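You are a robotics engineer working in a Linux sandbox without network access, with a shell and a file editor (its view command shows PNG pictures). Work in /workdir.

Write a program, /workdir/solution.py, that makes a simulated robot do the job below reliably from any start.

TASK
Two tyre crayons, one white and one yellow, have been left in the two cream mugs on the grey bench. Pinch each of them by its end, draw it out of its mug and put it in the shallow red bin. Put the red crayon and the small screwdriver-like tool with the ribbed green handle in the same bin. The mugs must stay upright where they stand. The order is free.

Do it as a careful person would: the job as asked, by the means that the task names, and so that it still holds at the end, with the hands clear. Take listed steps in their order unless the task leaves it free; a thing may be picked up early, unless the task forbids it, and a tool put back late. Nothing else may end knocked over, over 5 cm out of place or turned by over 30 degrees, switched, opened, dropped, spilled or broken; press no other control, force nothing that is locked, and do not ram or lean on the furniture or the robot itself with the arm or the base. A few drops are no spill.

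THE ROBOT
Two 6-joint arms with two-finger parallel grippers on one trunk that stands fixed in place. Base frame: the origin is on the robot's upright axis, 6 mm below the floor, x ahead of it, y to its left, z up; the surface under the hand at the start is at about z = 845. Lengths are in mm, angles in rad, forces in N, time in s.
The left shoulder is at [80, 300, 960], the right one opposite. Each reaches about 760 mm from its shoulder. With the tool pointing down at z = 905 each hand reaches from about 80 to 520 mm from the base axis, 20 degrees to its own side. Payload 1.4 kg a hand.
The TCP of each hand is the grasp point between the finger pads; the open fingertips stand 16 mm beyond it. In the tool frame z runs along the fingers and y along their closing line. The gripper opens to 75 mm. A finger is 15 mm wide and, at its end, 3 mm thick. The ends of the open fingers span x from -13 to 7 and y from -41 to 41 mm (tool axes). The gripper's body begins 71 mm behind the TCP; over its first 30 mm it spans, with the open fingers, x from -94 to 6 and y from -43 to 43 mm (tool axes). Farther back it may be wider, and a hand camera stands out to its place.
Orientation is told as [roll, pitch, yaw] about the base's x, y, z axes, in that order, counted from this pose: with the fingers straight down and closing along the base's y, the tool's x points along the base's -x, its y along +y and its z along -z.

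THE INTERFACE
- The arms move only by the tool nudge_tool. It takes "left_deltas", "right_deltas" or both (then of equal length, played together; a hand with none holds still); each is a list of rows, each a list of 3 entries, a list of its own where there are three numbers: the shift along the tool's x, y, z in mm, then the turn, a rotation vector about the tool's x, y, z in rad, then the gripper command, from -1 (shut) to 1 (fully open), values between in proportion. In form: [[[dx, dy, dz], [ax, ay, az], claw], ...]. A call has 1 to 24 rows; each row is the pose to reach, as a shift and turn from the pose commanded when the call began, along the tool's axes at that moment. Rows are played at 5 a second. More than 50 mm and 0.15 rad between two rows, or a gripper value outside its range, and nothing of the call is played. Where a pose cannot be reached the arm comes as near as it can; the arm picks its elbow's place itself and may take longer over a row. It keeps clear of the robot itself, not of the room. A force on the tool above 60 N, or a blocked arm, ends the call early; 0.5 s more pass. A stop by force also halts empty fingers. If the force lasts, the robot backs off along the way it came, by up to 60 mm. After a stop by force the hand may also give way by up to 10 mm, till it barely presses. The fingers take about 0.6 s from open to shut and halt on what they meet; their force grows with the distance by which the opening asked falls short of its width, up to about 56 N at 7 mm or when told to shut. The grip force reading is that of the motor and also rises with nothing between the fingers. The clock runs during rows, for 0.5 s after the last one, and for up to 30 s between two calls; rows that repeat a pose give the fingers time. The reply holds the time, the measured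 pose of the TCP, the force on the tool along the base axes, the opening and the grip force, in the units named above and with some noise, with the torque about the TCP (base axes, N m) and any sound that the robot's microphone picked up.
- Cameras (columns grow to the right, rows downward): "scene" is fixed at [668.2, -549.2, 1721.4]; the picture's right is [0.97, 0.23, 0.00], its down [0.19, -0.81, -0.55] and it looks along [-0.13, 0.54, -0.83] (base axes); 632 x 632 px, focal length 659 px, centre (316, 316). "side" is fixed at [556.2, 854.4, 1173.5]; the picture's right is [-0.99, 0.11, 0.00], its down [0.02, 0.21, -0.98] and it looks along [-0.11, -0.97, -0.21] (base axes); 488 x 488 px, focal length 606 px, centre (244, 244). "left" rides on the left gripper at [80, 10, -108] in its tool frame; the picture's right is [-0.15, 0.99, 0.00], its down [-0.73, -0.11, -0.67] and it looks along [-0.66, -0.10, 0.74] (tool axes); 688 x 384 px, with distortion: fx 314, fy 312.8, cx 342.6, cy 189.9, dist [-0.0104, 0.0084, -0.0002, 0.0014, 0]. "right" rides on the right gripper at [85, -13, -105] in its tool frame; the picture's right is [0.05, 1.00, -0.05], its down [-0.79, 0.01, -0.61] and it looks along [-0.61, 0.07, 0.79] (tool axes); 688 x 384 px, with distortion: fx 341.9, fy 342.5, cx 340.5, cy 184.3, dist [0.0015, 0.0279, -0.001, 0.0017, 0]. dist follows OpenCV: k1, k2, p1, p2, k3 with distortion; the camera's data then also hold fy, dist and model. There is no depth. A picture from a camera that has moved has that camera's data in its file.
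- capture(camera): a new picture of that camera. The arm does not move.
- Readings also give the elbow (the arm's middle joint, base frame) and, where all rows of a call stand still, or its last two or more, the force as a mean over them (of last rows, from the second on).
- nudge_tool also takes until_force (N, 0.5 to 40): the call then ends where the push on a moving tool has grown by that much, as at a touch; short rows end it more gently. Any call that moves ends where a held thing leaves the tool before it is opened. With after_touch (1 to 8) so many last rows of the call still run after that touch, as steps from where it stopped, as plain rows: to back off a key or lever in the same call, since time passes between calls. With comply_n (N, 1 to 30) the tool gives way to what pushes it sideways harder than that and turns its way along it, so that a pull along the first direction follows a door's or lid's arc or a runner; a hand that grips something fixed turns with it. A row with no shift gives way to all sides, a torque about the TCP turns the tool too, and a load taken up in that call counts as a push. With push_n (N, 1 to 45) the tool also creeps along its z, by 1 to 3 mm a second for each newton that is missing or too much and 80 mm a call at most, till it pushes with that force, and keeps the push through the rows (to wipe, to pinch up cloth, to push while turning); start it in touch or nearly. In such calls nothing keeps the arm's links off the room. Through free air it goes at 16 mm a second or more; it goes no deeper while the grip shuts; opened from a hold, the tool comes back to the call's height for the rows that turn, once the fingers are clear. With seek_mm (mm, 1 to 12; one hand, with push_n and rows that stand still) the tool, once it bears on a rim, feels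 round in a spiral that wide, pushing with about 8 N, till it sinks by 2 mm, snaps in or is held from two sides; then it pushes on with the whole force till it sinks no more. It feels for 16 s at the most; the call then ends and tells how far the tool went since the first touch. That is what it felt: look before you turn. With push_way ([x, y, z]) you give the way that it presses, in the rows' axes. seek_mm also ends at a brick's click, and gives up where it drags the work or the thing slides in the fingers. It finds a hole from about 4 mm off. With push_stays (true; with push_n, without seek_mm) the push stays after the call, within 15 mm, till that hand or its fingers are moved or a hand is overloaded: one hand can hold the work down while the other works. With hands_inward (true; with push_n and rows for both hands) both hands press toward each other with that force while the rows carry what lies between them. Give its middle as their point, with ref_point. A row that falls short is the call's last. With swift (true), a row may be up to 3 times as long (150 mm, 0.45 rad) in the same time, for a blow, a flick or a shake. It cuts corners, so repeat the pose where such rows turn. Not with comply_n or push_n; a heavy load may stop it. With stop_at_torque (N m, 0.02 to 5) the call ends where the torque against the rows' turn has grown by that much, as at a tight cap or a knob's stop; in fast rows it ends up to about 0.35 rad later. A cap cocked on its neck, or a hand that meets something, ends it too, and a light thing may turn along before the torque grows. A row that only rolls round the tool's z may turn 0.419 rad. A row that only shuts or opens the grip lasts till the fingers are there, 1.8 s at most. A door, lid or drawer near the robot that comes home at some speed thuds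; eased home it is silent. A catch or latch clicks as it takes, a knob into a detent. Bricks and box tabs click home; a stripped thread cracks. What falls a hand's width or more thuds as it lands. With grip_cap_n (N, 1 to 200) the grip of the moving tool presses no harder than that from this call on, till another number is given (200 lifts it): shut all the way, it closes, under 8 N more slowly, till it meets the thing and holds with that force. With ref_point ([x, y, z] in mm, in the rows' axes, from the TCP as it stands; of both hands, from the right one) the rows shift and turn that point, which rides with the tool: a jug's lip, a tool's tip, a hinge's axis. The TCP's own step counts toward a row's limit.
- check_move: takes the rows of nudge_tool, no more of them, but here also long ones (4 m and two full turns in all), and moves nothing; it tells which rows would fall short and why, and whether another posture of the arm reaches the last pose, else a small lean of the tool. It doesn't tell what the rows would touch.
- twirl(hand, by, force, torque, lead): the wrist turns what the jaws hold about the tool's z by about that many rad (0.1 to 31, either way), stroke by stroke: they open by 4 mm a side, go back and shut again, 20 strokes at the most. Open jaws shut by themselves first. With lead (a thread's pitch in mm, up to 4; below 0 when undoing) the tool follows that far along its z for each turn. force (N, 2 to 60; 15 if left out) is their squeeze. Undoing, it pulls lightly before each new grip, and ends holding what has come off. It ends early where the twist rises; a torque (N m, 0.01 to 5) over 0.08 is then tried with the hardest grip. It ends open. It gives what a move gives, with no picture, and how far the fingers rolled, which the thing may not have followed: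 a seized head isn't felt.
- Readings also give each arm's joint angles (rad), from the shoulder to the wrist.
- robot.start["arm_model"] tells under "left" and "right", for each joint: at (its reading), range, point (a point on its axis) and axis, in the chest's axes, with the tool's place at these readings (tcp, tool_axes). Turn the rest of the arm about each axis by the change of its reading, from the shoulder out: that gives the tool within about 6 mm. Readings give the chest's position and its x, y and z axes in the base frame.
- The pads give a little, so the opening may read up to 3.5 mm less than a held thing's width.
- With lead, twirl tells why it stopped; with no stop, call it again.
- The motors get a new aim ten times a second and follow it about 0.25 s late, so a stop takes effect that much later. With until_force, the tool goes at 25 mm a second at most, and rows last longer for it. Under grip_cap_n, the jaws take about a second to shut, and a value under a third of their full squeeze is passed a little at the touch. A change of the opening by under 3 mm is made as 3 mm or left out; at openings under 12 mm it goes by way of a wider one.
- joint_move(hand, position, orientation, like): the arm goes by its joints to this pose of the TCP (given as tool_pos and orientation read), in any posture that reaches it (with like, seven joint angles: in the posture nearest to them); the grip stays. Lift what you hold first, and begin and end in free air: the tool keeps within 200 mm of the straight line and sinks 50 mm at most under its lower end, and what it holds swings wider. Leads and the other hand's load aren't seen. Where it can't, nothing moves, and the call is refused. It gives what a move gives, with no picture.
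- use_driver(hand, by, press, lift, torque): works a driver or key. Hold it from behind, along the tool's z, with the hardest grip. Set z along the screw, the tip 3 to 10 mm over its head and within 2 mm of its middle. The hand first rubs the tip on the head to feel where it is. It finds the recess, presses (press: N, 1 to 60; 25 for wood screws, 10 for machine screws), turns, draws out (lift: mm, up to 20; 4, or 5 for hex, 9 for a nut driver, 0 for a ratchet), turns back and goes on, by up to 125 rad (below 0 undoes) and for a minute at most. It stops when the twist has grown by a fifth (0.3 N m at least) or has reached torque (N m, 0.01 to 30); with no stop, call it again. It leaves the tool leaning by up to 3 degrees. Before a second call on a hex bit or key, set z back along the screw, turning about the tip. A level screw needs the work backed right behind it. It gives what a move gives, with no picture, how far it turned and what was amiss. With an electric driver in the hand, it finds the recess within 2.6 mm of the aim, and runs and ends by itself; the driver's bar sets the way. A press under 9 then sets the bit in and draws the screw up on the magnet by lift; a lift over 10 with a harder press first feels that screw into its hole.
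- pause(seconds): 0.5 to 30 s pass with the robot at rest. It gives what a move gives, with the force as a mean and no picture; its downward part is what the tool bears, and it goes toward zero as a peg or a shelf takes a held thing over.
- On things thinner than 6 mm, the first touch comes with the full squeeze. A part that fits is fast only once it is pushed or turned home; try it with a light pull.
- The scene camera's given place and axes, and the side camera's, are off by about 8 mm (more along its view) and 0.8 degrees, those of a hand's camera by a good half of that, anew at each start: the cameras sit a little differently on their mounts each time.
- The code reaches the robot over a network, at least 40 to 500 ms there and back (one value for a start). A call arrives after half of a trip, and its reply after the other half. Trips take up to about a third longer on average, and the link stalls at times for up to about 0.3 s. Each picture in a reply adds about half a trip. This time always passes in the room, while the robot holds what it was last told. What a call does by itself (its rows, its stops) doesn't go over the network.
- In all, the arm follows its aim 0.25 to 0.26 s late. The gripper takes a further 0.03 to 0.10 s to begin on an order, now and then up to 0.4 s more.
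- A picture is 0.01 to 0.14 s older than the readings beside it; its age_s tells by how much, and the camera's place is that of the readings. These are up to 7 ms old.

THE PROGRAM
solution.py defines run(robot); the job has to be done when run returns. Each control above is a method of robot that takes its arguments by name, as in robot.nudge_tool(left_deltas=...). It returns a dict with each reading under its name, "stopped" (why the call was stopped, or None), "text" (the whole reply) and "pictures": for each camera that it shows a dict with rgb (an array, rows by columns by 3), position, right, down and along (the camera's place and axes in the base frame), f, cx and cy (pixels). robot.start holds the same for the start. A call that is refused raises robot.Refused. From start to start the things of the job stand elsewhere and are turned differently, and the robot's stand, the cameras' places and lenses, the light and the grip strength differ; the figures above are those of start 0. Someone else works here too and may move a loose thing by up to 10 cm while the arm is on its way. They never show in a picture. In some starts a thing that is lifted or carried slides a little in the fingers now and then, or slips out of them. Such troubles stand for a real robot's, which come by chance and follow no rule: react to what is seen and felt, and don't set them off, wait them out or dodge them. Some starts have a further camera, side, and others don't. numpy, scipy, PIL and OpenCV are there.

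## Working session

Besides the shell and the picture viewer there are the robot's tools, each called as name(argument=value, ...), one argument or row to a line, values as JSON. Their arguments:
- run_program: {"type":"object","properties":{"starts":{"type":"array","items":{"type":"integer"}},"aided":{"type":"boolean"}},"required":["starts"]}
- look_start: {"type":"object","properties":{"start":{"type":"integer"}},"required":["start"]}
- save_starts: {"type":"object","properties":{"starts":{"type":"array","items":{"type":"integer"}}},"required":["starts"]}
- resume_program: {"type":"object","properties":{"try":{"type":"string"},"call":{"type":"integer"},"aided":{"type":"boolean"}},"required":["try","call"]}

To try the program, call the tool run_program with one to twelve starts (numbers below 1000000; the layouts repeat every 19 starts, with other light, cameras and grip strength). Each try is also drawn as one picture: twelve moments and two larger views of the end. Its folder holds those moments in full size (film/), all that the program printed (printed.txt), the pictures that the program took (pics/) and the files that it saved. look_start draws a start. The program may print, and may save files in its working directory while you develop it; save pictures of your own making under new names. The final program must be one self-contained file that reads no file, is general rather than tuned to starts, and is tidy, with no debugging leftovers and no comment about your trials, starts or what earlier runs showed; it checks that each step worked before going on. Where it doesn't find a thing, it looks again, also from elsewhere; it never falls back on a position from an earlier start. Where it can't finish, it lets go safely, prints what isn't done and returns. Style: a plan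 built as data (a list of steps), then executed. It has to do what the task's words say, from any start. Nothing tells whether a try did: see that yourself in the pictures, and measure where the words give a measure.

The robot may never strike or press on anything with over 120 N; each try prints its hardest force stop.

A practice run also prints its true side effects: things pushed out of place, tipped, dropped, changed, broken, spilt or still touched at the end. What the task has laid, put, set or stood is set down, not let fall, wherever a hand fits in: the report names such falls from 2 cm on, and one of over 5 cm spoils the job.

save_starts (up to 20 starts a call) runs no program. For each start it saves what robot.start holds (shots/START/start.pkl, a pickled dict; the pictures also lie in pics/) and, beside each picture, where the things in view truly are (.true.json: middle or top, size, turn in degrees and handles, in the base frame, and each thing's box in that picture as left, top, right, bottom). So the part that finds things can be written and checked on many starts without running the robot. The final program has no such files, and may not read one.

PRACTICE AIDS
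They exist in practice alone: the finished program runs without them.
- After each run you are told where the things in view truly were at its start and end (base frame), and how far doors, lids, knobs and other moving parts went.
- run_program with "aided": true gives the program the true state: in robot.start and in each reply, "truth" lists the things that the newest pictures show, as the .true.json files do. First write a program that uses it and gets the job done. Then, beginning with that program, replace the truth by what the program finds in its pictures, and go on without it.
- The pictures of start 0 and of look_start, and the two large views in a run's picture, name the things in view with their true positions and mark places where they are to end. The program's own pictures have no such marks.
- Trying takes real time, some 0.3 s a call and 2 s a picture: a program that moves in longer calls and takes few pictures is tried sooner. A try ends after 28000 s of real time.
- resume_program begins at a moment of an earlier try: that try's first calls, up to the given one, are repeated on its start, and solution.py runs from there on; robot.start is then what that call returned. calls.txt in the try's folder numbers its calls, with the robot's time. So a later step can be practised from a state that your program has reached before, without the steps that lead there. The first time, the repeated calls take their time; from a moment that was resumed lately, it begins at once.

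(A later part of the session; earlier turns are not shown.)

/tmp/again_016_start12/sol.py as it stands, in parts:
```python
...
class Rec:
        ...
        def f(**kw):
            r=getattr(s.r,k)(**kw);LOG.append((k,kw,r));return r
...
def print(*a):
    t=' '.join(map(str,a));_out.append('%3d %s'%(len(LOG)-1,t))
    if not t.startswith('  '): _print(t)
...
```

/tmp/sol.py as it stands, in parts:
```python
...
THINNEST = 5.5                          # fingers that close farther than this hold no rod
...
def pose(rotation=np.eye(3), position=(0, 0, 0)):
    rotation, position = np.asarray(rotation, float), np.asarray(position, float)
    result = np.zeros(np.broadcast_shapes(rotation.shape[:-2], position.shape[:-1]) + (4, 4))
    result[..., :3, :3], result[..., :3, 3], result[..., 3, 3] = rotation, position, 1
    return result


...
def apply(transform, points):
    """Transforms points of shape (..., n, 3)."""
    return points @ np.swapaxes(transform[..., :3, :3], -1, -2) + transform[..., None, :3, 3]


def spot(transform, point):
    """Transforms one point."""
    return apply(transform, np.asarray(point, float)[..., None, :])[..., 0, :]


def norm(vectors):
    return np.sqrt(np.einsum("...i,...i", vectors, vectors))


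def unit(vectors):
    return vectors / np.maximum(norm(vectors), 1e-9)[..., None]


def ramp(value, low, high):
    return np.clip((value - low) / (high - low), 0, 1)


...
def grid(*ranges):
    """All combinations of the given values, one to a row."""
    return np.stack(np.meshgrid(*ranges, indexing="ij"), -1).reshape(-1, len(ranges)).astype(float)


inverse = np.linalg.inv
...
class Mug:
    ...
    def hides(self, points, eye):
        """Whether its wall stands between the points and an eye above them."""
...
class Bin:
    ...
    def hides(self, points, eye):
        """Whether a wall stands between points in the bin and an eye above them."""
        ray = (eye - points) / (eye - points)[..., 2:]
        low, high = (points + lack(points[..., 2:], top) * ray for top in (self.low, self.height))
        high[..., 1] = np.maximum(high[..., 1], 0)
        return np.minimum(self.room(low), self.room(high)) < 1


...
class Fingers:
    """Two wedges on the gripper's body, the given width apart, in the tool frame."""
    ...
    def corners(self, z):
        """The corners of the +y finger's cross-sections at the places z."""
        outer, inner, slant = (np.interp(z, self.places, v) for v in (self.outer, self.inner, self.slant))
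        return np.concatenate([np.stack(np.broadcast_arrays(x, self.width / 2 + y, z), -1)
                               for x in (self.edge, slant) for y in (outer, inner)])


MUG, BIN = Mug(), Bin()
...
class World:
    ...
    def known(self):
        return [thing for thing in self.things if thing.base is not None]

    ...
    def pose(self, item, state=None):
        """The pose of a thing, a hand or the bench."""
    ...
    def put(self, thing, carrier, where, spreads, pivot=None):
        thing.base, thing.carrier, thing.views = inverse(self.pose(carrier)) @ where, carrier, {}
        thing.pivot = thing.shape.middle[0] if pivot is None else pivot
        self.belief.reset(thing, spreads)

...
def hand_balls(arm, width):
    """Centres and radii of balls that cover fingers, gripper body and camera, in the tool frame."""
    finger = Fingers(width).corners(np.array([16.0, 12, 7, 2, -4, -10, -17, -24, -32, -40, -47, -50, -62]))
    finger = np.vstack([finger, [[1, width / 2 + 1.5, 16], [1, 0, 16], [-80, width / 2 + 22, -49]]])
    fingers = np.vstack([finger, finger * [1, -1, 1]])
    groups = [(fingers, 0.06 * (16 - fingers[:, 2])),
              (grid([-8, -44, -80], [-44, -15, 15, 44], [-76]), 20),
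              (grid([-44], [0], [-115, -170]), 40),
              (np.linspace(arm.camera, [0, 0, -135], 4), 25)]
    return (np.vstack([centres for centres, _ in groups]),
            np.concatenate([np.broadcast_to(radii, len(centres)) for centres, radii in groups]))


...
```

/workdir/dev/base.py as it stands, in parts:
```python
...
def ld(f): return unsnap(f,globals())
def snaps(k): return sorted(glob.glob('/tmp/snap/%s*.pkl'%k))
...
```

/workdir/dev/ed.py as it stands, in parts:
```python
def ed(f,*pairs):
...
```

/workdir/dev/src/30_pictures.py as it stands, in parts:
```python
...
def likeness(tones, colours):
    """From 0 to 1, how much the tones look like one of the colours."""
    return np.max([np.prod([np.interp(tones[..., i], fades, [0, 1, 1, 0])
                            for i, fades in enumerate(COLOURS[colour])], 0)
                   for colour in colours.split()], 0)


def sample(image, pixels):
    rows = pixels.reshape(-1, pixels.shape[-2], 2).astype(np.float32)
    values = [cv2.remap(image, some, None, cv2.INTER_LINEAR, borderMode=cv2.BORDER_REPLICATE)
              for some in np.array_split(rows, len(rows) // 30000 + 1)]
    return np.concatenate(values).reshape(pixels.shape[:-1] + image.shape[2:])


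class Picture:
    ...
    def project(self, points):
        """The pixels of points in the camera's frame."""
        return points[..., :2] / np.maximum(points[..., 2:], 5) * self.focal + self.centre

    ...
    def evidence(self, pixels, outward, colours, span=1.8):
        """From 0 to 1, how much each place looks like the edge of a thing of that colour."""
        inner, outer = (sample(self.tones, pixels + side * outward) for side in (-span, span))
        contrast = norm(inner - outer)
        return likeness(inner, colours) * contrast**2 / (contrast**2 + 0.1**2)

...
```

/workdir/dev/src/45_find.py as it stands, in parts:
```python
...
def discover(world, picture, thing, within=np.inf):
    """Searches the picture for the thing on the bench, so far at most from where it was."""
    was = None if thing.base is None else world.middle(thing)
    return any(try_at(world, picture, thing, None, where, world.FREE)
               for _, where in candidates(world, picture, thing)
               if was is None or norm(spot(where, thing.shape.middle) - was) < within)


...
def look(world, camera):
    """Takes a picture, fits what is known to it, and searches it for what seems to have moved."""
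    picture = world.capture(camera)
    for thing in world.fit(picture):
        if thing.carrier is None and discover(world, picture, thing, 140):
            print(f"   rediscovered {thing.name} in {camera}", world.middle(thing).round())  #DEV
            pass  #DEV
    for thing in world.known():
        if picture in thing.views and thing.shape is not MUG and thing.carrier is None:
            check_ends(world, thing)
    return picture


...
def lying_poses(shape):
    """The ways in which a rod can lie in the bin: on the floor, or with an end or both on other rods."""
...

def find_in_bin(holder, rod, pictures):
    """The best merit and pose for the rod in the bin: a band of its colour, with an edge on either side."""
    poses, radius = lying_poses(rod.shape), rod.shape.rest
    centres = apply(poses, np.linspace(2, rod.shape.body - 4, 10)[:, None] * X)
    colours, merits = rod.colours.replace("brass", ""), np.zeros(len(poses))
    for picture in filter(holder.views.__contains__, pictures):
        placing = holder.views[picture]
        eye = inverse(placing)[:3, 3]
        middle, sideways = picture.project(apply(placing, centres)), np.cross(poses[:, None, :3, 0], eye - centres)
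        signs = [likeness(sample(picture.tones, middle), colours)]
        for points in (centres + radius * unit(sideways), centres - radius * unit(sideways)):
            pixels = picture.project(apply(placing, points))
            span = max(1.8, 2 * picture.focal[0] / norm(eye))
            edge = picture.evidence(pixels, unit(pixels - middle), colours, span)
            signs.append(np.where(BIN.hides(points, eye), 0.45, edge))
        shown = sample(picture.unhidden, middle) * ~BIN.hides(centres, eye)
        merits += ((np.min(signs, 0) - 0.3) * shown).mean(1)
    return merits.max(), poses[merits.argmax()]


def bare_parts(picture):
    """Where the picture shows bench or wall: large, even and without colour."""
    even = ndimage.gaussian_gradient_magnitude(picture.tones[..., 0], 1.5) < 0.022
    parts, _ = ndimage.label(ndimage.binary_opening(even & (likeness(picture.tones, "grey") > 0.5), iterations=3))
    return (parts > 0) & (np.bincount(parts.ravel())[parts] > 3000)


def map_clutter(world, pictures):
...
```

```bash
cd /workdir && cat dev/src/70_steps.py dev/src/80_run.py; cat dev/build.sh dev/rec.py dev/ed.py
```

```text
# -------------------------------------------------------------------------------- moves

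def straight(first, last):
    """Poses on the straight way from one to the other."""
    step = inverse(first) @ last
    vector = np.append(step[:3, 3], Rotation.from_matrix(step[:3, :3]).as_rotvec())
    return first @ twist(np.linspace(0, 1, 9)[1:, None] * vector)


def apart(shape, first, second):
    """How far a shape at one pose is from itself at another."""
    return norm(apply(first - second, np.vstack(shape.parts))).max()


def glide(world, hand, tools, pace=9.0):
    world.arms[hand].follow(world.posture(hand, tools), pace)


def rise(world, hand):
    """Takes the fingers up off what is between them."""
    tool = world.tool(hand)
    near, far = (way_up(world, hand, tool, way_out(tool, height)) for height in (NEAR, HOVER))
    glide(world, hand, np.concatenate([near, straight(near[-1], far[-1])]), 12)


def park(world, hands=HANDS):
    for hand in hands:
        arm = world.arms[hand]
        if norm(arm.posture - arm.rest) > 0.1:
            arm.follow(way_across(world, hand, arm.rest))


def travel(world, hand, posture, opening=None):
    """Moves one arm through the free air, with the other out of its way."""
    park(world, set(HANDS) - {hand})
    holding = any(thing.carrier == hand for thing in world.known())
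    world.arms[hand].follow(way_across(world, hand, posture), opening=None if holding else opening)


def nearer_first(world, thing):
    return sorted(HANDS, key=lambda hand: norm(world.middle(thing) - world.arms[hand].base))


def view_from(world, hand, point, up, back, least_tilt=0.0, aside=0.0):
    """Looks at a point from above and behind, as steeply as the arm can."""
    arm = world.arms[hand]
    heading = turn(Z, np.arctan2(*(point - arm.base)[1::-1]) + aside)
    tilts = np.arange(least_tilt, 1.5, 0.05)
    postures = world.posture(hand, pose(heading @ turn(Y, -tilts) @ TOOL_DOWN, point + heading @ [-back, 0, up]))
    travel(world, hand, postures[np.argmax(np.minimum(arm.slack(postures), 0))], 40)
    return look(world, hand)


def outlooks(world):
    """Pictures of the bench from ever more places."""
    park(world)
    yield look(world, "scene")
    for hand, arm in world.arms.items():
        for posture in arm.outlooks:
            travel(world, hand, posture, 3)
            yield look(world, hand)


def seek(world, thing):
    """Looks round until the thing is seen on the bench; tells whether it was."""
    return any(picture in thing.views or discover(world, picture, thing) for picture in outlooks(world))


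def watch(world, hand, thing, planned, limit=14, must_show=True):
    """Looks from the hand and makes sure that the thing is still about where it was."""
    ground = thing.carrier or thing
    world.belief.loosen(ground, [1.5, 1.5, 0, 0, 0, 0.015 * (ground.shape is not MUG)])
    picture = look(world, hand)
    print("   watch", thing.name, {t.name[:7]: round(float(v), 2) for t, v in picture.shares.items() if v is not None}, (spot(world.pose(thing) - planned, thing.shape.middle)).round(1))  #DEV
    if must_show and picture not in ground.views and picture not in thing.views:
        raise Trouble(f"the {ground.name} is not to be seen where it was")
    if apart(thing.shape, planned, world.pose(thing)) > limit:
        raise Trouble(f"the {thing.name} has moved")
    return picture


def close_in(world, hand, thing, tool, opening=None, check=lambda picture: None):
    """Brings the tool down to a pose given in the thing's frame, looking on the way."""
    planned, arm = world.pose(thing), world.arms[hand]
    lying = isinstance(thing.shape, Rod) and thing.carrier is None

    def above(height):
        goal = world.pose(thing) @ tool
        steeper = min(0.85 - np.arccos(-goal[2, 2]), 0) if opening and height > NEAR else 0
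        way = way_up(world, hand, goal, way_out(goal, height) if opening else height * Z, None, steeper)
        return way[-1] if height else goal

    travel(world, hand, world.posture(hand, above(HOVER)), opening)
    check(watch(world, hand, thing, planned))
    for height in (NEAR, NEAR / 3, 0, 0) if thing.carrier else (NEAR, 0):
        if norm((world.tool(hand) - above(height))[:3, 3]) > 4:
            glide(world, hand, straight(world.tool(hand), above(height)), 5 + height / 5)
        watch(world, hand, thing, planned, must_show=not lying)
        miss = arm.settle(world.posture(hand, above(height)), 1 + height / 15)
    if miss > 8:
        raise Trouble(f"the {hand} hand does not get down to the {thing.name}")


def take(world, rod, pinch, force):
    """Closes the fingers on the rod, and opens them again if they meet something else or nothing."""
    T = world.pose(rod) @ pinch.grip  #DEV
    print("   pinch", rod.name, pinch.hand, "cost %.0f cover %.0f tilt %.0f bank %.0f" % (pinch.cost, pinch.cover, 57.3 * np.arccos(-T[2, 2]), 57.3 * np.arcsin(T[2, 1])), pinch.p.round(2))  #DEV
    if pinch.cost > 120:
        raise Trouble(f"no hand can get at the {rod.name}")
    arm, opening = world.arms[pinch.hand], 2 * rod.shape.rest + APPROACH
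    close_in(world, pinch.hand, rod, pinch.grip, opening)
    arm.grip(0, force)
    print("   width", arm.width, "expected %.1f" % pinch.width)  #DEV
    if not THINNEST < arm.width < pinch.width + 3:
        arm.grip(opening)
        raise Trouble(f"the fingers did not close on the {rod.name}")


def feel(world, rod):
    """Makes sure that the rod is between the fingers."""
    if not THINNEST < world.arms[rod.carrier].width < 2 * rod.shape.rest + 4:
        world.forget(rod)
        raise Trouble(f"the {rod.name} is not in the fingers")


def search_mug(world, mug, rod):
    """Looks into the mug from several sides; tells whether the crayon is in it."""
    mug.views = {}
    if not seek(world, mug):
        return False
    for place in ((130, 110, 0, -0.5), (130, 110, 0, 0.5), (65, 25, 0.7, 0)):
        picture = view_from(world, nearer_first(world, mug)[0], spot(world.pose(mug), MUG.height * Z), *place)
    if len(mug.views) < 3:
        raise Trouble("a mug is not to be seen where it was")
    find_handle(world, mug)
    merit, where = find_in_mug(mug, rod)
    print("   in mug", rod.name, "merit %.0f lean %.0f" % (merit, 57.3 * np.arccos(where[2, 0])), "foot r %.0f" % norm(where[:2, 3]), len(mug.views))  #DEV
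    if merit > 30:
        world.put(rod, mug, world.pose(mug) @ where, [0.7, 1.2, 1.2, 0, 0.03, 0.03], CRAYON.body)
        world.match(picture, rod)
        print("   EST", (spot(world.pose(rod), 57.5 * X) - world.pose(mug)[:3, 3])[:2].round(), "yaw %.0f" % (57.3 * np.arctan2(*world.pose(rod)[1::-1, 0])), "@%.0f" % world.pose(mug)[1, 3])  #DEV
    return merit > 30


def search_bin(world, rod):
    """Looks into the bin from several places; tells whether the rod is in it."""
    for hand in nearer_first(world, world.bin):
        view_from(world, hand, world.middle(world.bin), 110, 30)
    seek(world, world.bin)
    merit, where = find_in_bin(world.bin, rod, 3)
    print("   in bin", rod.name, "merit %.0f" % merit, spot(where, rod.shape.middle).round())  #DEV
    if merit > 8:
        world.put(rod, world.bin, world.pose(world.bin) @ where, [3, 2, 2, 0, 0.03, 0.03])
    return merit > 8


# -------------------------------------------------------------------------------- steps

def get_ready(world):
    """Takes both hands up and back."""
    for arm in world.arms.values():
        arm.follow(arm.backward(shift(np.linspace(0 * Z, 90 * Z, 9)) @ arm.forward(arm.posture)))
        arm.follow(np.linspace(arm.posture, arm.rest, 12))
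        arm.anchor()


def find_fingers(world):
    """Learns how each hand's camera sits, from the fingers at ever wider openings."""
    for hand, arm in world.arms.items():
        for posture in (arm.rest, *arm.outlooks):
            travel(world, hand, posture)
            world.belief.reset((hand, "mount"), world.ARM_ERRORS["mount"])
            pictures = []
            for opening in (14, 40, 72):
                arm.grip(opening)
                pictures.append(world.capture(hand))
            print("   fingers", hand, np.array([p.trust or 0 for p in pictures]), world.belief.get((hand, "mount"))[:3])  #DEV
            if all(picture.trust for picture in pictures):
                break


def survey(world):
    """Finds what stands and lies on the bench, and learns the arms' errors from it."""
    wanted, pictures = [thing for thing in world.things if thing.name not in IN_MUGS], []
    for picture in outlooks(world):
        pictures.append(picture)
        for thing in wanted:
            if thing.base is None and discover(world, picture, thing) and thing.shape is not MUG:
                check_ends(world, thing)
    for mug in world.mugs:
        if mug.views:
            find_handle(world, mug)
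    world.clutter = map_clutter(world, pictures)
    if world.bin.base is None:
        raise Trouble("the red bin was not found")


def locate(world, rod):
    """Finds the rod as it is now: in a mug, on the bench or in the bin."""
    if rod.name in IN_MUGS:
        world.forget(rod)
        mugs = sorted(world.mugs, key=lambda mug: -find_in_mug(mug, rod)[0])
        if any(search_mug(world, mug, rod) for mug in mugs):
            return
    if not seek(world, rod) and not search_bin(world, rod):
        raise Trouble(f"the {rod.name} was not found")


def stand_up(world, rod):
    """Stands a leaning crayon up in the middle of its mug, so that more of its end sticks out."""
    mug = rod.carrier
    for _ in range(3):
        if mug is None or choose_pinch(world, rod, nearer_first(world, mug)[:1]).cover > 10:
            return
        pinch = choose_pinch(world, rod, nearer_first(world, mug), to_stand_up=True)
        hand, arm = pinch.hand, world.arms[pinch.hand]
        take(world, rod, pinch, FIRM / 2)
        grip, upright = inverse(world.pose(rod)) @ world.tool(hand), stood_up(world, rod, pinch.lean)
        last = way_up(world, hand, upright @ grip, 6 * Z, upright[:3, 3])[-1]
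        tools = straight(shift(6 * Z) @ world.pose(rod), last @ inverse(grip)) @ grip
        world.forget(rod)
        world.capture(hand)  #DEV
        glide(world, hand, tools[:2], 5)
        watch(world, hand, mug, world.pose(mug), 5)
        glide(world, hand, tools[2:], 5)
        glide(world, hand, straight(last, shift(-7 * Z) @ last), 3)
        arm.settle(world.posture(hand, shift(-7 * Z) @ last), 2)
        print("   width", arm.width)  #DEV
        world.capture(hand)  #DEV
        arm.grip(2 * CRAYON.rest + APPROACH)
        world.capture(hand)  #DEV
        rise(world, hand)
        if not search_mug(world, mug, rod):
            raise Trouble(f"the {rod.name} is not to be seen in its mug")


def grasp(world, rod):
    pinch = choose_pinch(world, rod, nearer_first(world, rod))
    take(world, rod, pinch, FIRM)
    held = inverse(world.tool(pinch.hand)) @ world.pose(rod)
    place = pinched_place(rod.shape, held)
    centred = pose(frame(unit(held[:3, 0] * (X + Z)), Y), spot(held, place * X) * (X + Z)) @ shift(-place * X)
    world.put(rod, pinch.hand, world.tool(pinch.hand) @ centred, [2, 0.3, 1.5, 0, 0.03, 0.01], place)
    feel(world, rod)


def lift(world, rod):
    """Draws the rod straight up, out of the middle of its mug if it stands in one."""
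    hand, butt = rod.carrier, world.pose(rod)[:3, 3]
    mugs = [mug for mug in world.mugs if mug in world.known() and norm((world.middle(mug) - butt)[:2]) < MUG.lip]
    if mugs:
        way = spot(world.pose(mugs[0]), (MUG.height + 25) * Z) - butt
        glide(world, hand, way_up(world, hand, world.tool(hand), way, butt), 12)
    else:
        rise(world, hand)
    feel(world, rod)


def lay(world, rod):
    """Lays the rod down in the bin and lets it go there."""
    hand = rod.carrier
    arm, in_hand = world.arms[hand], inverse(world.tool(hand)) @ world.pose(rod)

    def check_hold(picture):
        feel(world, rod)
        print("   HELD", spot(world.pose(rod), rod.shape.length / 2 * X).round())  #DEV
        world.belief.loosen(rod, [4, 0, 1, 0, 0.04, 0])
        share = world.match(picture, rod)
        print("   held", share, world.belief.get(rod), arm.width)  #DEV
        if apart(rod.shape, world.tool(hand) @ in_hand, world.pose(rod)) > 7:
            raise Trouble(f"the {rod.name} has shifted in the fingers")

    laying = choose_laying(world, rod, hand, in_hand)
    print("   laying cost %.0f swing %.0f fall %.0f" % (laying.cost, 57.3 * laying.swing, spot(laying.rod, 1.1 * rod.shape.middle)[2] - 3 - rod.shape.rest), laying.p.round(2))  #DEV
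    if laying.cost > 150:
        raise Trouble(f"the {hand} hand cannot lay the {rod.name} in the bin")
    close_in(world, hand, world.bin, laying.tools[0], check=check_hold)
    feel(world, rod)
    if laying.swing:
        arm.grip(0, LIGHT)
        glide(world, hand, world.pose(world.bin) @ laying.tools, 6)
        arm.settle(world.posture(hand, world.pose(world.bin) @ laying.tools[-1]), 3)
        print("   width", arm.width)  #DEV
        world.capture(hand)  #DEV
    arm.grip(2 * rod.shape.rest + RELEASE)
    world.forget(rod)
    rise(world, hand)


def confirm(world, rod):
    if not search_bin(world, rod):
        raise Trouble(f"the {rod.name} is not to be seen in the bin")


# --------------------------------------------------------------------------------- plan

@dataclass
class Step:
    action: object
    rod: Thing = None

    def carry_out(self, world):
        if self.rod is None:
            self.action(world)
        elif self.rod.carrier is not world.bin:
            self.action(world, self.rod)


def make_plan(world):
    plan = [Step(get_ready), Step(find_fingers), Step(survey)]
    for name in IN_MUGS:
        plan += [Step(action, world.rods[name]) for action in (locate, stand_up, grasp, lift, lay, confirm)]
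    for name in ON_BENCH:
        plan += [Step(action, world.rods[name]) for action in (locate, grasp, lift, lay, confirm)]
    return plan + [Step(park)]


def back_off(world):
    """Takes a hand that is down among the things up again, open unless it holds a rod."""
    for hand, arm in world.arms.items():
        if not any(thing.carrier == hand for thing in world.known()) and arm.opening == 0:
            arm.grip(2 * CRAYON.rest + APPROACH)
        if world.tool(hand)[2, 3] < world.bench() + 135:
            rise(world, hand)


def run(robot):
    world = World(robot, {hand: Arm(robot, hand) for hand in HANDS})
    plan, index, troubles = make_plan(world), 0, []
    while index < len(plan):
        step = plan[index]
        try:
            step.carry_out(world)
            index += 1
        except (Trouble, robot.Refused) as trouble:
            print(f"{step.action.__name__}: {trouble}")
            troubles.append(step.rod)
            with suppress(Trouble, robot.Refused):
                back_off(world)
            own = [place for place, other in enumerate(plan) if other.rod is step.rod]
            if troubles.count(step.rod) > 3:
                index = own[-1] + 1
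            elif step.rod and step.rod.carrier not in HANDS:
                index = own[0]
    for rod in world.rods.values():
        if rod.carrier is not world.bin:
            print(f"Not done: the {rod.name} is not in the bin.")
cd /workdir
if [ "$1" = final ]; then cat dev/src/*.py | grep -v '#DEV$' > solution.py; else cat dev/src/*.py dev/rec.py > solution.py; fi
python3 dev/names.py
import pickle, time
LOG=[]
class Rec:
    """development only: records every call"""
    def __init__(s,robot): s.r=robot;s.start=robot.start;s.Refused=robot.Refused;LOG.append(('start',None,robot.start))
    def __getattr__(s,k):
        def f(**kw):
            r=getattr(s.r,k)(**kw);LOG.append((k,kw,r));return r
        return f
_run=run
_print=print
_out=[]
def print(*a):
    t=' '.join(map(str,a));_out.append('%3d %s'%(len(LOG)-1,t))
    if not t.startswith('  '): _print(t)
def run(robot):
    np.set_printoptions(precision=2,suppress=True,linewidth=170)
    try: _run(Rec(robot))
    finally:
        pickle.dump(LOG,open('log.pkl','wb'));open('notes.txt','w').write('\n'.join(_out)+'\ncpu %.0f\n'%time.process_time())
def draw(w,p,k=1):
    im=cv2.resize(np.clip(p.rgb[...,::-1],0,255).astype(np.uint8),None,fx=k,fy=k,interpolation=cv2.INTER_CUBIC)
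    ts=w.known()+([Thing('f',p.fingers,'black',p.camera,pose(),{p:0})] if p.camera in HANDS else [])
    for t in ts:
        for u in w.visible(p,t,w.camera(p),w.solid(t))[1]: cv2.circle(im,tuple(np.round((u+.5)*k-.5).astype(int)),1,(0,255,0) if p in t.views else (255,0,255),-1)
    cv2.putText(im,str(len(LOG)-1),(4,24),0,.8,(0,255,255),2)
    return im
_look=look
def look(w,c):
    p=_look(w,c);cv2.imwrite('ov_%03d.jpg'%(len(LOG)-1),draw(w,p));return p
def ed(f,*pairs):
    import glob
    p=glob.glob('/workdir/dev/src/%s*'%f)[0];s=open(p).read()
    for a,b in zip(pairs[::2],pairs[1::2]):
        if isinstance(a,tuple):
            i=s.index(a[0]);j=s.index(a[1],i+1) if a[1] else len(s);s=s[:i]+b+s[j:]
        else:
            assert s.count(a)==1,(s.count(a),a);s=s.replace(a,b)
    open(p,'w').write(s)
```

```bash
cd /workdir && cat dev/base.py dev/snap.py dev/m1.py dev/m2.py dev/tr.py dev/su.py; ls runs | tail -30; ls /tmp/snap | head -50; df -h /tmp /workdir
```

```text
import sys,pickle,glob,json,time,os
os.environ['OMP_NUM_THREADS']=os.environ['OPENBLAS_NUM_THREADS']='1'
sys.path.insert(0,'/workdir/dev')
from mont import mont
from snap import unsnap
src=''.join(open(f).read() for f in sorted(glob.glob('/workdir/dev/src/*.py')))
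open('/tmp/sol.py','w').write(src)
exec(compile(src,'/tmp/sol.py','exec'))
cv2.setNumThreads(1)
np.set_printoptions(precision=2,suppress=True,linewidth=190)
from multiprocessing import Pool
def ld(f): return unsnap(f,globals())
def snaps(k): return sorted(glob.glob('/tmp/snap/%s*.pkl'%k))
def true_in_mug(w,mug,tr):
    for T in tr[::-1]:
        for m in T:
            if m['name']!='mug': continue
            a=np.radians(m['yaw']);ax=np.array(m['centre'][:2])-19*np.array([np.cos(a),np.sin(a)])
            if norm(ax-w.pose(mug)[:2,3])>40: continue
            for t in T:
                if t['name']=='tyre crayon' and norm(t['centre'][:2]-ax)<40: return t['centre'][:2]-ax,t['yaw'],t['foot_top_z'][1]-m['foot_top_z'][0]
"""snap.py RUN...: replays runs with the present code; pickles the world before each find_in_mug / find_in_bin / choose_laying"""
import sys,types;sys.path.insert(0,'/workdir/dev')
from again import *
import again as A,numpy as np
from multiprocessing import Pool
class Pk(pickle.Pickler):
    def persistent_id(s,o):
        if isinstance(o,type) and o.__name__ in s.g and s.g[o.__name__] is o and o.__module__=='__main__': return o.__name__
        for n in('MUG','BIN','CRAYON','DRIVER'):
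            if o is s.g[n]: return n
        if type(o).__name__ in('Rec','Played'): return 'None'
def unsnap(f,g):
    class U(pickle.Unpickler):
        def persistent_load(s,n): return g.get(n)
    return U(open(f,'rb')).load()
def one(d):
    g=load(d,out='/tmp/again_'+d);g['_print']=lambda *a:None
    def dump(kind,*a):
        P=g['P'];p=Pk(open('/tmp/snap/%s_%s_%03d.pkl'%(kind,d,P.i),'wb'));p.g=g
        tr=[L[2].get('truth',[]) for L in P.L[:P.i+1] if L[0]=='capture'][-4:]
        p.dump((g['W'],a,tr))
    def wrap(name,kind,cond=lambda:True):
        f=g[name]
        def h(*a):
            if cond(): dump(kind,*a)
            return f(*a)
        g[name]=h
    wrap('find_in_mug','mug',lambda:sys._getframe(2).f_code.co_name=='search_mug');wrap('find_in_bin','bin');wrap('choose_laying','lay')
    try: g['run'](g['P'])
    except (KeyboardInterrupt,IndexError): pass
    return d,g['P'].i,len(g['P'].L)
if __name__=='__main__':
    os.makedirs('/tmp/snap',exist_ok=True)
    print(Pool(2).map(one,[os.path.basename(d) for a in sys.argv[1:] for d in sorted(glob.glob('/workdir/runs/'+a+'*'))],1))
from base import *
import copy
def one(f):
    w,(mug,rod),tr=ld(f);t=true_in_mug(w,mug,tr)
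    if t is None: return
    poses, places = standing_poses(), np.array([50, 58, 66, 74, 80, 86, 91, 96, 101, 105, 109, 113])
    M=tube_merits(mug, poses, places[:, None] * X, CRAYON.radius(places), rod.colours, True)
    off=np.cross(poses[:,:3,3],unit(poses[:,:3,0]*[1,1,0]))[:,2]
    def err(): return norm((spot(w.pose(rod),57.5*X)-w.pose(mug)[:3,3])[:2]-t[0])
    o=[];pics=list(mug.views);b=copy.deepcopy((w.belief.mean,w.belief.covariance))
    for k,sp in ((0,.03),(0,.08),(.05,.03),(.15,.03),(.05,.06)):
        w.belief.mean,w.belief.covariance=copy.deepcopy(b)
        w.put(rod,mug,w.pose(mug)@poses[(M-k*off**2).argmax()],[.7,1.2,1.2,0,sp,sp],CRAYON.body);o.append(err())
        for p in pics: w.fit(p)
        o.append(err())
    print(f[-15:-4],rod.name[0],t[2],'off %.1f'%np.cross(np.r_[t[0],0],[np.cos(t[1]/57.3),np.sin(t[1]/57.3),0])[2],np.round(o,1),flush=True)
    return o
if __name__=='__main__':
    R=np.array([r for r in Pool(2).map(one,snaps('mug'),1) if r]);print(np.sqrt((R**2).mean(0)),R.max(0))
from base import *
def one(f):
    w,a,tr=ld(f);T=tr[-1];b=[t for t in T if t['name']=='parts bin'][0];B=inverse(pose(turn(Z,np.radians(b['yaw'])),b['centre']))
    ins=[t for t in T if t['name'] in('tyre crayon','valve core driver') and BIN.room(spot(B,t['centre']))>0]
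    o='';order=['white crayon','yellow crayon','green tool','red crayon']
    for i,n in enumerate(order):
        rod=w.rods[n];t0=time.process_time();m,P=find_in_bin(w.bin,rod,list(w.bin.views)[-1:]);m*=100;c=spot(P,rod.shape.length/2*X)
        if i<len(ins):
            t=min([t for t in ins if (t['name'][0]=='v')==(i==2)],key=lambda t:norm((spot(B,t['centre'])-c)[:2]))
            o+=' | %s %3.0f d%3.0f a%4.0f z%2.0f'%(n[0],m,norm((spot(B,t['centre'])-c)[:2]),(np.degrees(np.arctan2(P[1,0],P[0,0]))-t['yaw']+b['yaw']+180)%360-180,t['centre'][2]-b['foot_top_z'][0])
        else: o+=' | (%s %3.0f)'%(n[0],m)
    return f[-15:-4]+o+' %.1fs'%(time.process_time()-t0)
if __name__=='__main__': print('\n'.join(Pool(2).map(one,snaps('bin'),1)))
"""truth changes along an aided log, merged with the notes"""
import sys,pickle,numpy as np,re,glob,os
sys.path.insert(0,'/workdir/dev')
from su import rel
def lines(d,full=False):
    L=pickle.load(open(d+'/log.pkl','rb'));out=[];seen=[]
    for i,(k,kw,r) in enumerate(L):
        if k not in('capture','start'):
            for l in r['text'].split('\n'):
                if re.search('sound|heard|thud',l): out.append((i,'%3d !!! %s'%(i,l[:100])))
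            continue
        for t in r.get('truth',[]):
            if t['name'] in('mug','parts bin','oil filter'):
                c=np.array(t['centre']);m=sorted([s for s in seen if s[0]==t['name'] and np.linalg.norm(s[1]-c)<(50 if 'oil' in s[0] else 130)],key=lambda s:np.linalg.norm(s[1]-c))
                if not m: seen.append([t['name'],c])
                elif np.linalg.norm(m[0][1]-c)>2.5: out.append((i,'%3d !!! %s moved %s'%(i,t['name'],c-m[0][1])));m[0][1]=c
    N=[l.rstrip() for l in open(d+'/notes.txt') if l[:3].strip().isdigit()]
    for j,l in enumerate(N):
        i=int(l[:3]);r=L[i][2]
        if not full and ('settle' in l or 'watch' in l): continue
        if 'EST' in l and 'truth' in r: l+=' true '+' '.join(x[6:] for x in rel(r) if abs(float(x[1:5])-float(l.split('@')[1]))<40)
        if 'HELD' in l and 'truth' in r:
            e=np.array(l.split('[')[1].strip(']').split(),float);c=[np.array(t['centre'])-e for t in r['truth'] if t['name'] in('tyre crayon','valve core driver')]
            if c: l='%3d    HELD true-est %s'%(i,min(c,key=np.linalg.norm))
        out.append((i,l.replace("'",'')))
    return sorted(out,key=lambda o:o[0])
if __name__=='__main__':
    lo,hi=(map(int,sys.argv[2:4]) if sys.argv[2:] else (0,9999))
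    ds=sorted(glob.glob('/workdir/runs/'+sys.argv[1]+('' if 'start' in sys.argv[1] else '*')))
    for d in ds:
        for i,l in lines(d,bool(sys.argv[2:])):
            if lo<=i<=hi and re.search(os.environ.get('G',''),l): print((d.split('start')[1]+':' if len(ds)>1 else '')+re.sub(r'(?<=\S) +',' ',l.strip()).replace('. ',' ').replace('.]',']'))
"""true crayon pose relative to its mug at each capture: su.py RUN lo hi"""
import sys,pickle,numpy as np
def rel(r):
    o=[]
    for m in r['truth']:
        if m['name']!='mug': continue
        a=np.radians(m['yaw']);ax=np.array(m['centre'][:2])-19*np.array([np.cos(a),np.sin(a)])
        for t in r['truth']:
            if t['name']=='tyre crayon' and np.linalg.norm(t['centre'][:2]-ax)<40:
                o.append('y%4.0f: mid %s foot %d top %d tilt %d yaw %d'%(ax[1],(t['centre'][:2]-ax).round(),t['foot_top_z'][0]-m['foot_top_z'][0],t['foot_top_z'][1]-m['foot_top_z'][0],t['tilt'],t['yaw']))
    return o
if __name__=='__main__':
  for a in sys.argv[1:]:
    d,lo,hi=a.split(':');L=pickle.load(open('/workdir/runs/'+d+'/log.pkl','rb'))
    for i in range(int(lo),int(hi)+1):
        if L[i][0]=='capture': print(d,i,L[i][1]['camera'],rel(L[i][2]))
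009_start31
009_start32
009_start33
009_start34
009_start35
009_start36
009_start37
010_start27
010_start31
011_start19
011_start21
011_start27
011_start30
012_start19
012_start21
012_start27
012_start30
013_start21
013_start30
014_start19
014_start21
014_start27
014_start30
015_start27
016_start12
016_start19
016_start21
016_start27
016_start28
016_start3
bin_016_start12_223.pkl
bin_016_start12_313.pkl
bin_016_start12_358.pkl
bin_016_start12_398.pkl
bin_016_start19_092.pkl
bin_016_start19_182.pkl
bin_016_start19_212.pkl
bin_016_start19_246.pkl
bin_016_start21_130.pkl
bin_016_start21_250.pkl
bin_016_start21_285.pkl
bin_016_start21_326.pkl
bin_016_start27_129.pkl
bin_016_start27_209.pkl
bin_016_start27_243.pkl
bin_016_start27_280.pkl
bin_016_start28_081.pkl
bin_016_start28_172.pkl
bin_016_start28_204.pkl
bin_016_start28_256.pkl
bin_016_start3_159.pkl
bin_016_start3_290.pkl
bin_016_start3_329.pkl
bin_016_start3_372.pkl
lay_016_start12_197.pkl
lay_016_start12_292.pkl
lay_016_start12_342.pkl
lay_016_start12_371.pkl
lay_016_start19_065.pkl
lay_016_start19_161.pkl
lay_016_start19_195.pkl
lay_016_start19_222.pkl
lay_016_start21_102.pkl
lay_016_start21_221.pkl
lay_016_start21_260.pkl
lay_016_start21_303.pkl
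lay_016_start27_098.pkl
lay_016_start27_186.pkl
lay_016_start27_220.pkl
lay_016_start27_254.pkl
lay_016_start28_064.pkl
lay_016_start28_111.pkl
lay_016_start28_130.pkl
lay_016_start28_186.pkl
lay_016_start28_218.pkl
lay_016_start28_225.pkl
lay_016_start28_233.pkl
lay_016_start28_238.pkl
lay_016_start3_141.pkl
lay_016_start3_265.pkl
Filesystem      Size  Used Avail Use% Mounted on
/dev/vda        252G   15G   67G  19% /
/dev/vda        252G   15G   67G  19% /
```

View /workdir/start0/pics/000_scene.png

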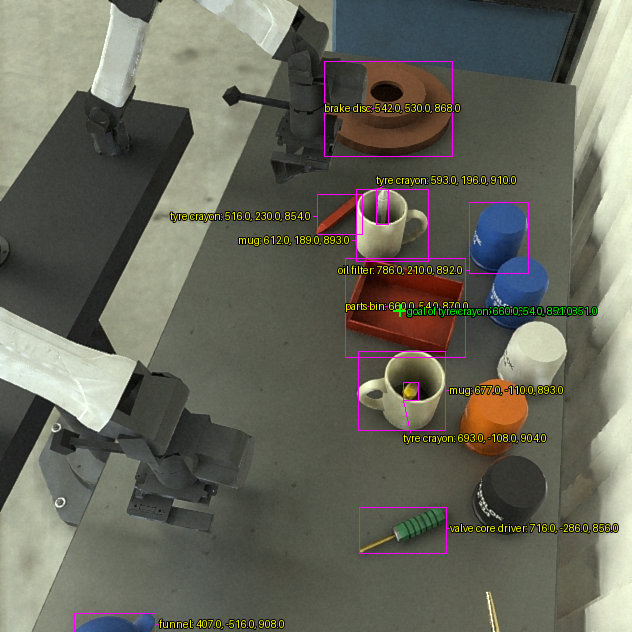

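```bash
cd /workdir/dev && cat mont.py && cat > m3.py <<'E'
from base import *
def one(f):
    w,a,tr=ld(f);p=[p for p in w.bin.views if p.camera=='scene'][-1]
    rod=w.rods['red crayon'];m,P=find_in_bin(w.bin,rod,[p]);pl=w.bin.views[p]
    c=p.project(spot(pl,BIN.middle)).astype(int);k=3
    im=cv2.resize(np.clip(p.rgb[c[1]-55:c[1]+55,c[0]-70:c[0]+70,::-1]*1.3,0,255).astype(np.uint8),None,fx=k,fy=k,interpolation=cv2.INTER_CUBIC)
    u=p.project(apply(pl@P,np.linspace(2,95,10)[:,None]*X))
    for q in u: cv2.circle(im,tuple(((q-c+[70,55]+.5)*k).astype(int)),1,(255,255,0),-1)
    fl=sample(p.tones,p.project(apply(pl,grid(np.arange(-70,70,4),np.arange(-46,46,4),[3]))));fl=fl[likeness(fl,'red')>.5]
    cv2.putText(im,'%.2f'%m,(4,24),0,.8,(0,255,255),2)
    print(f[-15:-4],round(m,2),np.median(sample(p.tones,u),0),np.median(fl,0),flush=True)
    return im
if __name__=='__main__':
    S=snaps('bin');I=Pool(2).map(one,S[2::4]+S[3::4],1)
    cv2.imwrite('a.png',np.vstack([np.hstack(I[i:i+3]) for i in range(0,12,3)]))
E
python3 m3.py
```

```text
import sys,cv2,numpy as np,os
def mont(ims,cols,out,labels=None,scale=1):
    H=max(i.shape[0] for i in ims);W=max(i.shape[1] for i in ims)
    a=[]
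    for k,i in enumerate(ims):
        c=np.zeros((H,W,3),np.uint8);c[:i.shape[0],:i.shape[1]]=i
        c=cv2.resize(c,None,fx=scale,fy=scale,interpolation=cv2.INTER_AREA if scale<1 else cv2.INTER_CUBIC)
        if labels: cv2.putText(c,labels[k],(4,16),0,.5,(0,255,255),1)
        a.append(c)
    while len(a)%cols:a.append(np.zeros_like(a[0]))
    cv2.imwrite(out,np.vstack([np.hstack(a[r:r+cols]) for r in range(0,len(a),cols)]))
if __name__=='__main__':
    cols=int(sys.argv[1]);sc=float(sys.argv[2]);fs=sys.argv[3:]
    mont([cv2.imread(f) for f in fs],cols,'/workdir/dev/a.png',[os.path.basename(f) for f in fs],sc)
start12_358 0.28 [-1.36  0.95  0.37] [-0.95  0.85  0.27]
start19_212 0.41 [-0.59  0.93 -0.04] [-0.72  0.92 -0.05]
start27_243 0.24 [-0.78  0.95  0.01] [-0.71  1.15 -0.  ]
start21_285 0.34 [-0.65  1.2   0.17] [-0.69  1.17  0.19]
start28_204 0.58 [-1.12  0.95  0.33] [-0.75  0.78  0.25]
_start3_329 0.18 [-0.87  0.83  0.16] [-0.64  1.12  0.11]
start12_398 0.69 [-0.41  0.94  0.1 ] [-0.95  0.88  0.23]
start19_246 0.61 [-0.33  0.95  0.11] [-0.66  0.92 -0.06]
start21_326 0.65 [-0.42  1.07  0.3 ] [-0.68  1.14  0.21]
start27_280 0.66 [-0.29  1.25 -0.09] [-0.66  1.24 -0.03]
_start3_372 0.57 [-0.25  0.98 -0.06] [-0.61  1.09  0.1 ]
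start28_256 0.69 [ 0.02  1.06 -0.05] [-0.75  0.92  0.18]
```

View /workdir/dev/a.png

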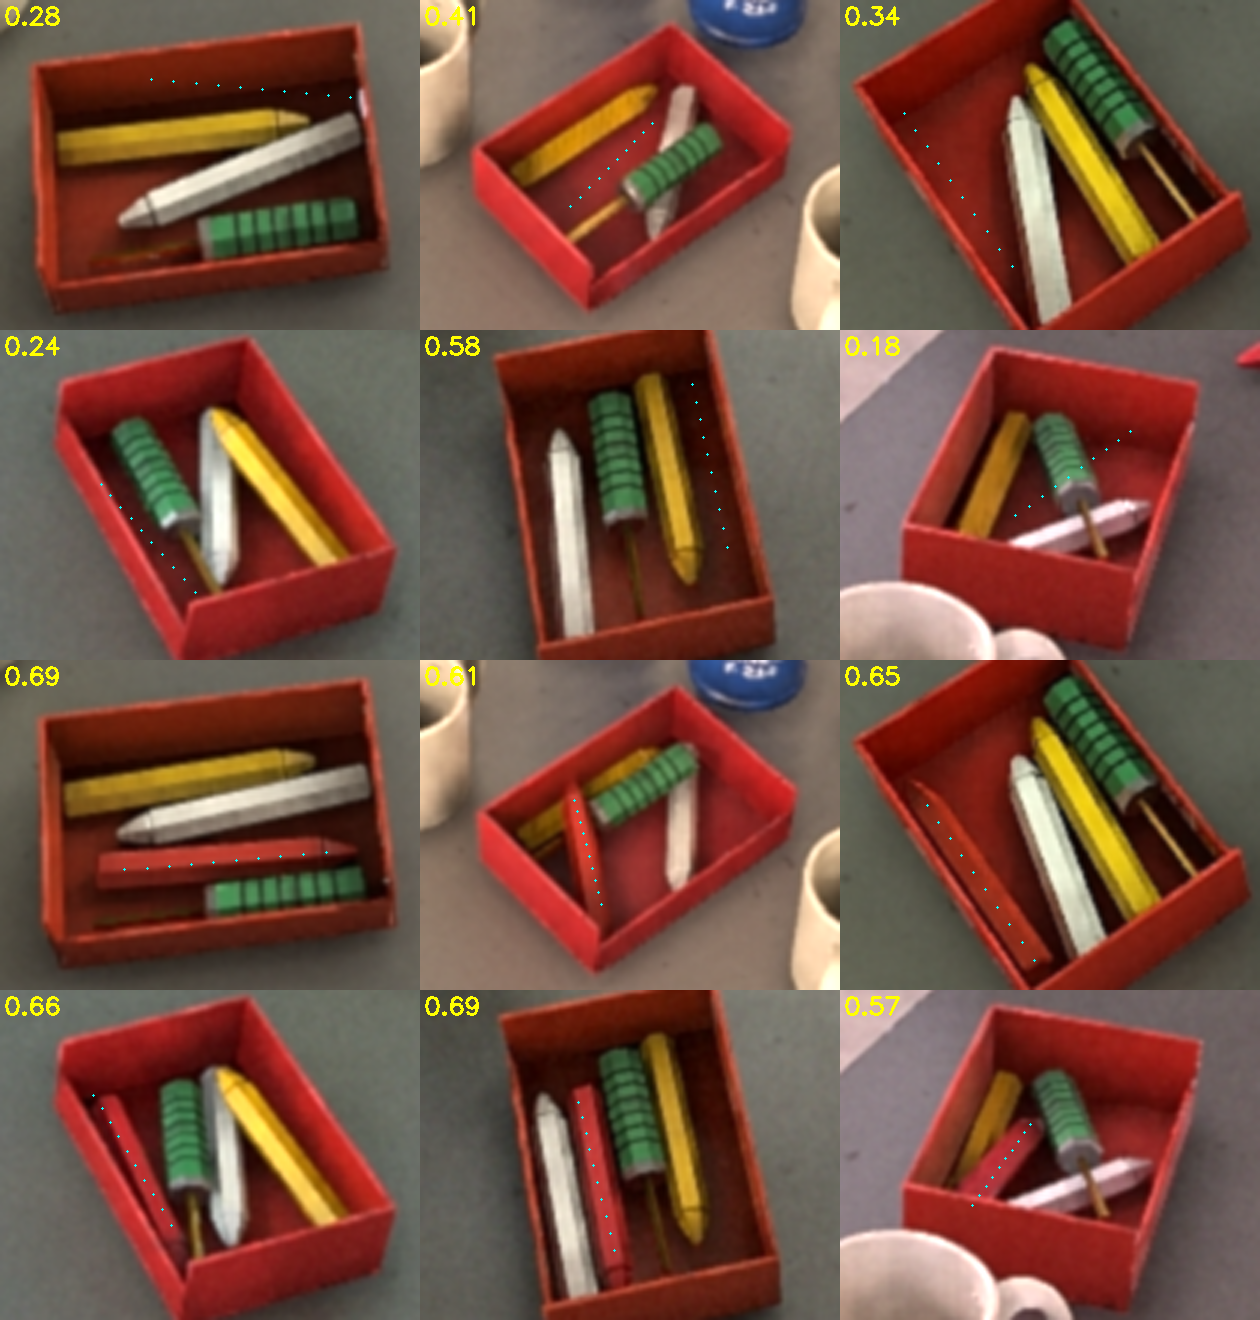

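```bash
cd /workdir/dev && python3 - <<'E'
from ed import ed
ed('45',('def find_in_bin(','def bare_parts'),'''def find_in_bin(holder, rod, pictures):
    """The best merit and pose for the rod in the bin.

    It shows as a band of its colour, lighter than the floor and with an edge on either side.
    """
    poses, radius = lying_poses(rod.shape), rod.shape.rest
    centres = apply(poses, np.linspace(2, rod.shape.body - 4, 10)[:, None] * X)
    colours, merits = rod.colours.replace("brass", ""), np.zeros(len(poses))
    for picture in filter(holder.views.__contains__, pictures):
        placing = holder.views[picture]
        eye, middle = inverse(placing)[:3, 3], picture.project(apply(placing, centres))
        tones, span = sample(picture.tones, middle), max(1.8, 2 * picture.focal[0] / norm(eye))
        floor = np.average(tones[..., 0], weights=likeness(tones, "red") + 1e-9)
        signs = [likeness(tones, colours), ramp(tones[..., 0] - floor, 0.1, 0.3)]
        sideways = radius * unit(np.cross(poses[:, None, :3, 0], eye - centres))
        for points in (centres + sideways, centres - sideways):
            pixels = picture.project(apply(placing, points))
            edge = picture.evidence(pixels, unit(pixels - middle), colours, span)
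            signs.append(np.where(BIN.hides(points, eye), 0.45, edge))
        shown = sample(picture.unhidden, middle) * ~BIN.hides(centres, eye)
        merits += ((np.min(signs, 0) - 0.3) * shown).mean(1)
        tip = picture.project(apply(placing @ poses, (rod.shape.length - np.array([[4], [10]])) * X))
        merits += 0.04 * likeness(sample(picture.tones, tip), rod.colours).mean(1)
    return merits.max(), poses[merits.argmax()]


''')
E
python3 m2.py
```

```text
start12_223 | w  70 d  9 a   6 z10 | (y -18) | (g -27) | (r   5) 0.3s
start12_313 | w  70 d  5 a   6 z10 | y  72 d  5 a  -2 z10 | (g -23) | (r  31) 0.3s
start12_358 | w  70 d 10 a   7 z10 | y  71 d  7 a   5 z10 | g  11 d  4 a  -5 z13 | (r   9) 0.4s
start12_398 | w  73 d  5 a   5 z10 | y  71 d  4 a  -7 z10 | g  11 d  4 a   0 z13 | r  73 d 10 a  -5 z10 0.4s
start19_092 | w  73 d  1 a   3 z11 | (y -15) | (g -21) | (r -11) 0.3s
start19_182 | w  50 d 14 a  -1 z11 | y  73 d  3 a-165 z20 | (g -20) | (r  -9) 0.3s
start19_212 | w  20 d  4 a  -3 z11 | y  67 d  8 a   8 z11 | g  53 d 14 a   2 z28 | (r   3) 0.4s
start19_246 | w  43 d  4 a  -2 z11 | y  -4 d  8 a-176 z11 | g  70 d  8 a   3 z18 | r  51 d  5 a-179 z19 0.4s
start21_130 | w  71 d  9 a 179 z10 | (y -24) | (g -21) | (r   2) 0.4s
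start21_250 | w  65 d  3 a   3 z10 | y  73 d  1 a   1 z10 | (g -20) | (r  14) 0.3s
start21_285 | w  60 d  4 a  -2 z10 | y  73 d  1 a   0 z10 | g  49 d  7 a   1 z13 | (r  18) 0.4s
start21_326 | w  66 d  7 a   1 z10 | y  73 d  5 a  -2 z10 | g  45 d  1 a  -3 z13 | r  68 d 20 a-180 z10 0.4s
start27_129 | w  73 d  5 a  -1 z10 | (y -15) | (g -18) | (r  15) 0.3s
start27_209 | w  60 d 11 a-178 z10 | y  63 d  1 a 166 z19 | (g -14) | (r  13) 0.4s
start27_243 | w  63 d 18 a   2 z10 | y  62 d  0 a 167 z19 | g  72 d  5 a  -5 z13 | (r  17) 0.3s
start27_280 | w  50 d  9 a 178 z10 | y  58 d  2 a 167 z19 | g  72 d  5 a  -4 z13 | r  63 d  4 a  -3 z10 0.4s
start28_081 | w  73 d  2 a   0 z10 | (y -24) | (g -21) | (r  -2) 0.3s
start28_172 | w  73 d  2 a   0 z10 | y  73 d  1 a   0 z10 | (g -20) | (r  31) 0.3s
start28_204 | w  73 d  2 a   0 z10 | y  73 d  2 a   0 z10 | g  69 d  1 a   2 z13 | (r  15) 0.3s
start28_256 | w  71 d  4 a   3 z10 | y  73 d  2 a   0 z10 | g  64 d  4 a  -1 z13 | r  73 d  3 a   4 z10 0.3s
_start3_159 | w  37 d  6 a  12 z11 | (y  -9) | (g  -6) | (r  15) 0.3s
_start3_290 | w  35 d  7 a  10 z11 | y  59 d 12 a   5 z11 | (g  -5) | (r  12) 0.3s
_start3_329 | w  25 d  9 a  10 z11 | y  73 d  6 a-176 z11 | g  58 d  2 a  -5 z19 | (r   3) 0.4s
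_start3_372 | w  25 d  4 a  10 z11 | y  23 d  4 a  -1 z11 | g  40 d  0 a  -1 z19 | r  53 d  3 a   4 z18 0.3s
```

```bash
cd /workdir/dev && python3 - <<'E'
from ed import ed
ed('45',('def find_in_bin(','def bare_parts'),'''def find_in_bin(world, picture, rod):
    """Searches the picture for the rod in the bin; tells whether it is there.

    It shows as a band of its colour, lighter than the floor and with an edge on either side.
    """
    shape, placing, colours = rod.shape, world.bin.views[picture], rod.colours.replace("brass", "")
    poses, eye = lying_poses(shape), inverse(placing)[:3, 3]
    centres = apply(poses, np.linspace(2, shape.body - 4, 10)[:, None] * X)
    middle = picture.project(apply(placing, centres))
    tones, span = sample(picture.tones, middle), max(1.8, 2 * picture.focal[0] / norm(eye))
    floor = np.average(tones[..., 0], weights=likeness(tones, world.bin.colours) + 1e-9)
    signs = [likeness(tones, colours), ramp(tones[..., 0] - floor, 0.1, 0.3)]
    sideways = shape.rest * unit(np.cross(poses[:, None, :3, 0], eye - centres))
    for points in (centres + sideways, centres - sideways):
        pixels = picture.project(apply(placing, points))
        edge = picture.evidence(pixels, unit(pixels - middle), colours, span)
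        signs.append(np.where(BIN.hides(points, eye), 0.45, edge))
    shown = sample(picture.unhidden, middle) * ~BIN.hides(centres + shape.rest / 2 * Z, eye)
    tip = sample(picture.tones, picture.project(apply(placing @ poses, np.outer(shape.length - [4, 10], X))))
    merits = ((np.min(signs, 0) - 0.3) * shown).mean(1) + 0.04 * likeness(tip, rod.colours).mean(1)
    found = merits.max() > (0.38 if colours == world.bin.colours else 0.12)
    print("   in bin", rod.name, picture.camera, "merit %.2f" % merits.max(), spot(poses[merits.argmax()], shape.middle).round())  #DEV
    if found:
        world.put(rod, world.bin, world.pose(world.bin) @ poses[merits.argmax()], np.zeros(6))
    return found


''',
('''        if thing.carrier is None and discover(world, picture, thing, 140):''','''    for thing in world.known():
        if picture in thing.views and'''),'''        if thing.carrier is None:
            discover(world, picture, thing, 140)
            if picture in thing.views: print(f"   rediscovered {thing.name} in {camera}", world.middle(thing).round())  #DEV
''')
ed('60','''    finger = np.vstack([finger, [[1, width / 2 + 1.5, 16], [1, 0, 16], [-80, width / 2 + 22, -49]]])
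''','''    closed = Fingers(THINNEST).corners(np.array([16.0, 7, -4]))[3::3]
    finger = np.vstack([finger, closed, [[1, width / 2 + 1.5, 16], [-80, width / 2 + 22, -49]]])
''')
E
python3 - <<'E'
import sys;sys.path.insert(0,'/workdir/dev')
from base import *
print(Fingers(5.5).corners(np.array([16.,7,-4])))
E
```

```text
[[  6.5    5.55  16.  ]
 [  6.5    7.18   7.  ]
 [  6.5    9.13  -4.  ]
 [  6.5    2.85  16.  ]
 [  6.5    2.85   7.  ]
 [  6.5    3.11  -4.  ]
 [ -4.5    5.55  16.  ]
 [-12.66   7.18   7.  ]
 [-22.64   9.13  -4.  ]
 [ -4.5    2.85  16.  ]
 [-12.66   2.85   7.  ]
 [-22.64   3.11  -4.  ]]
```

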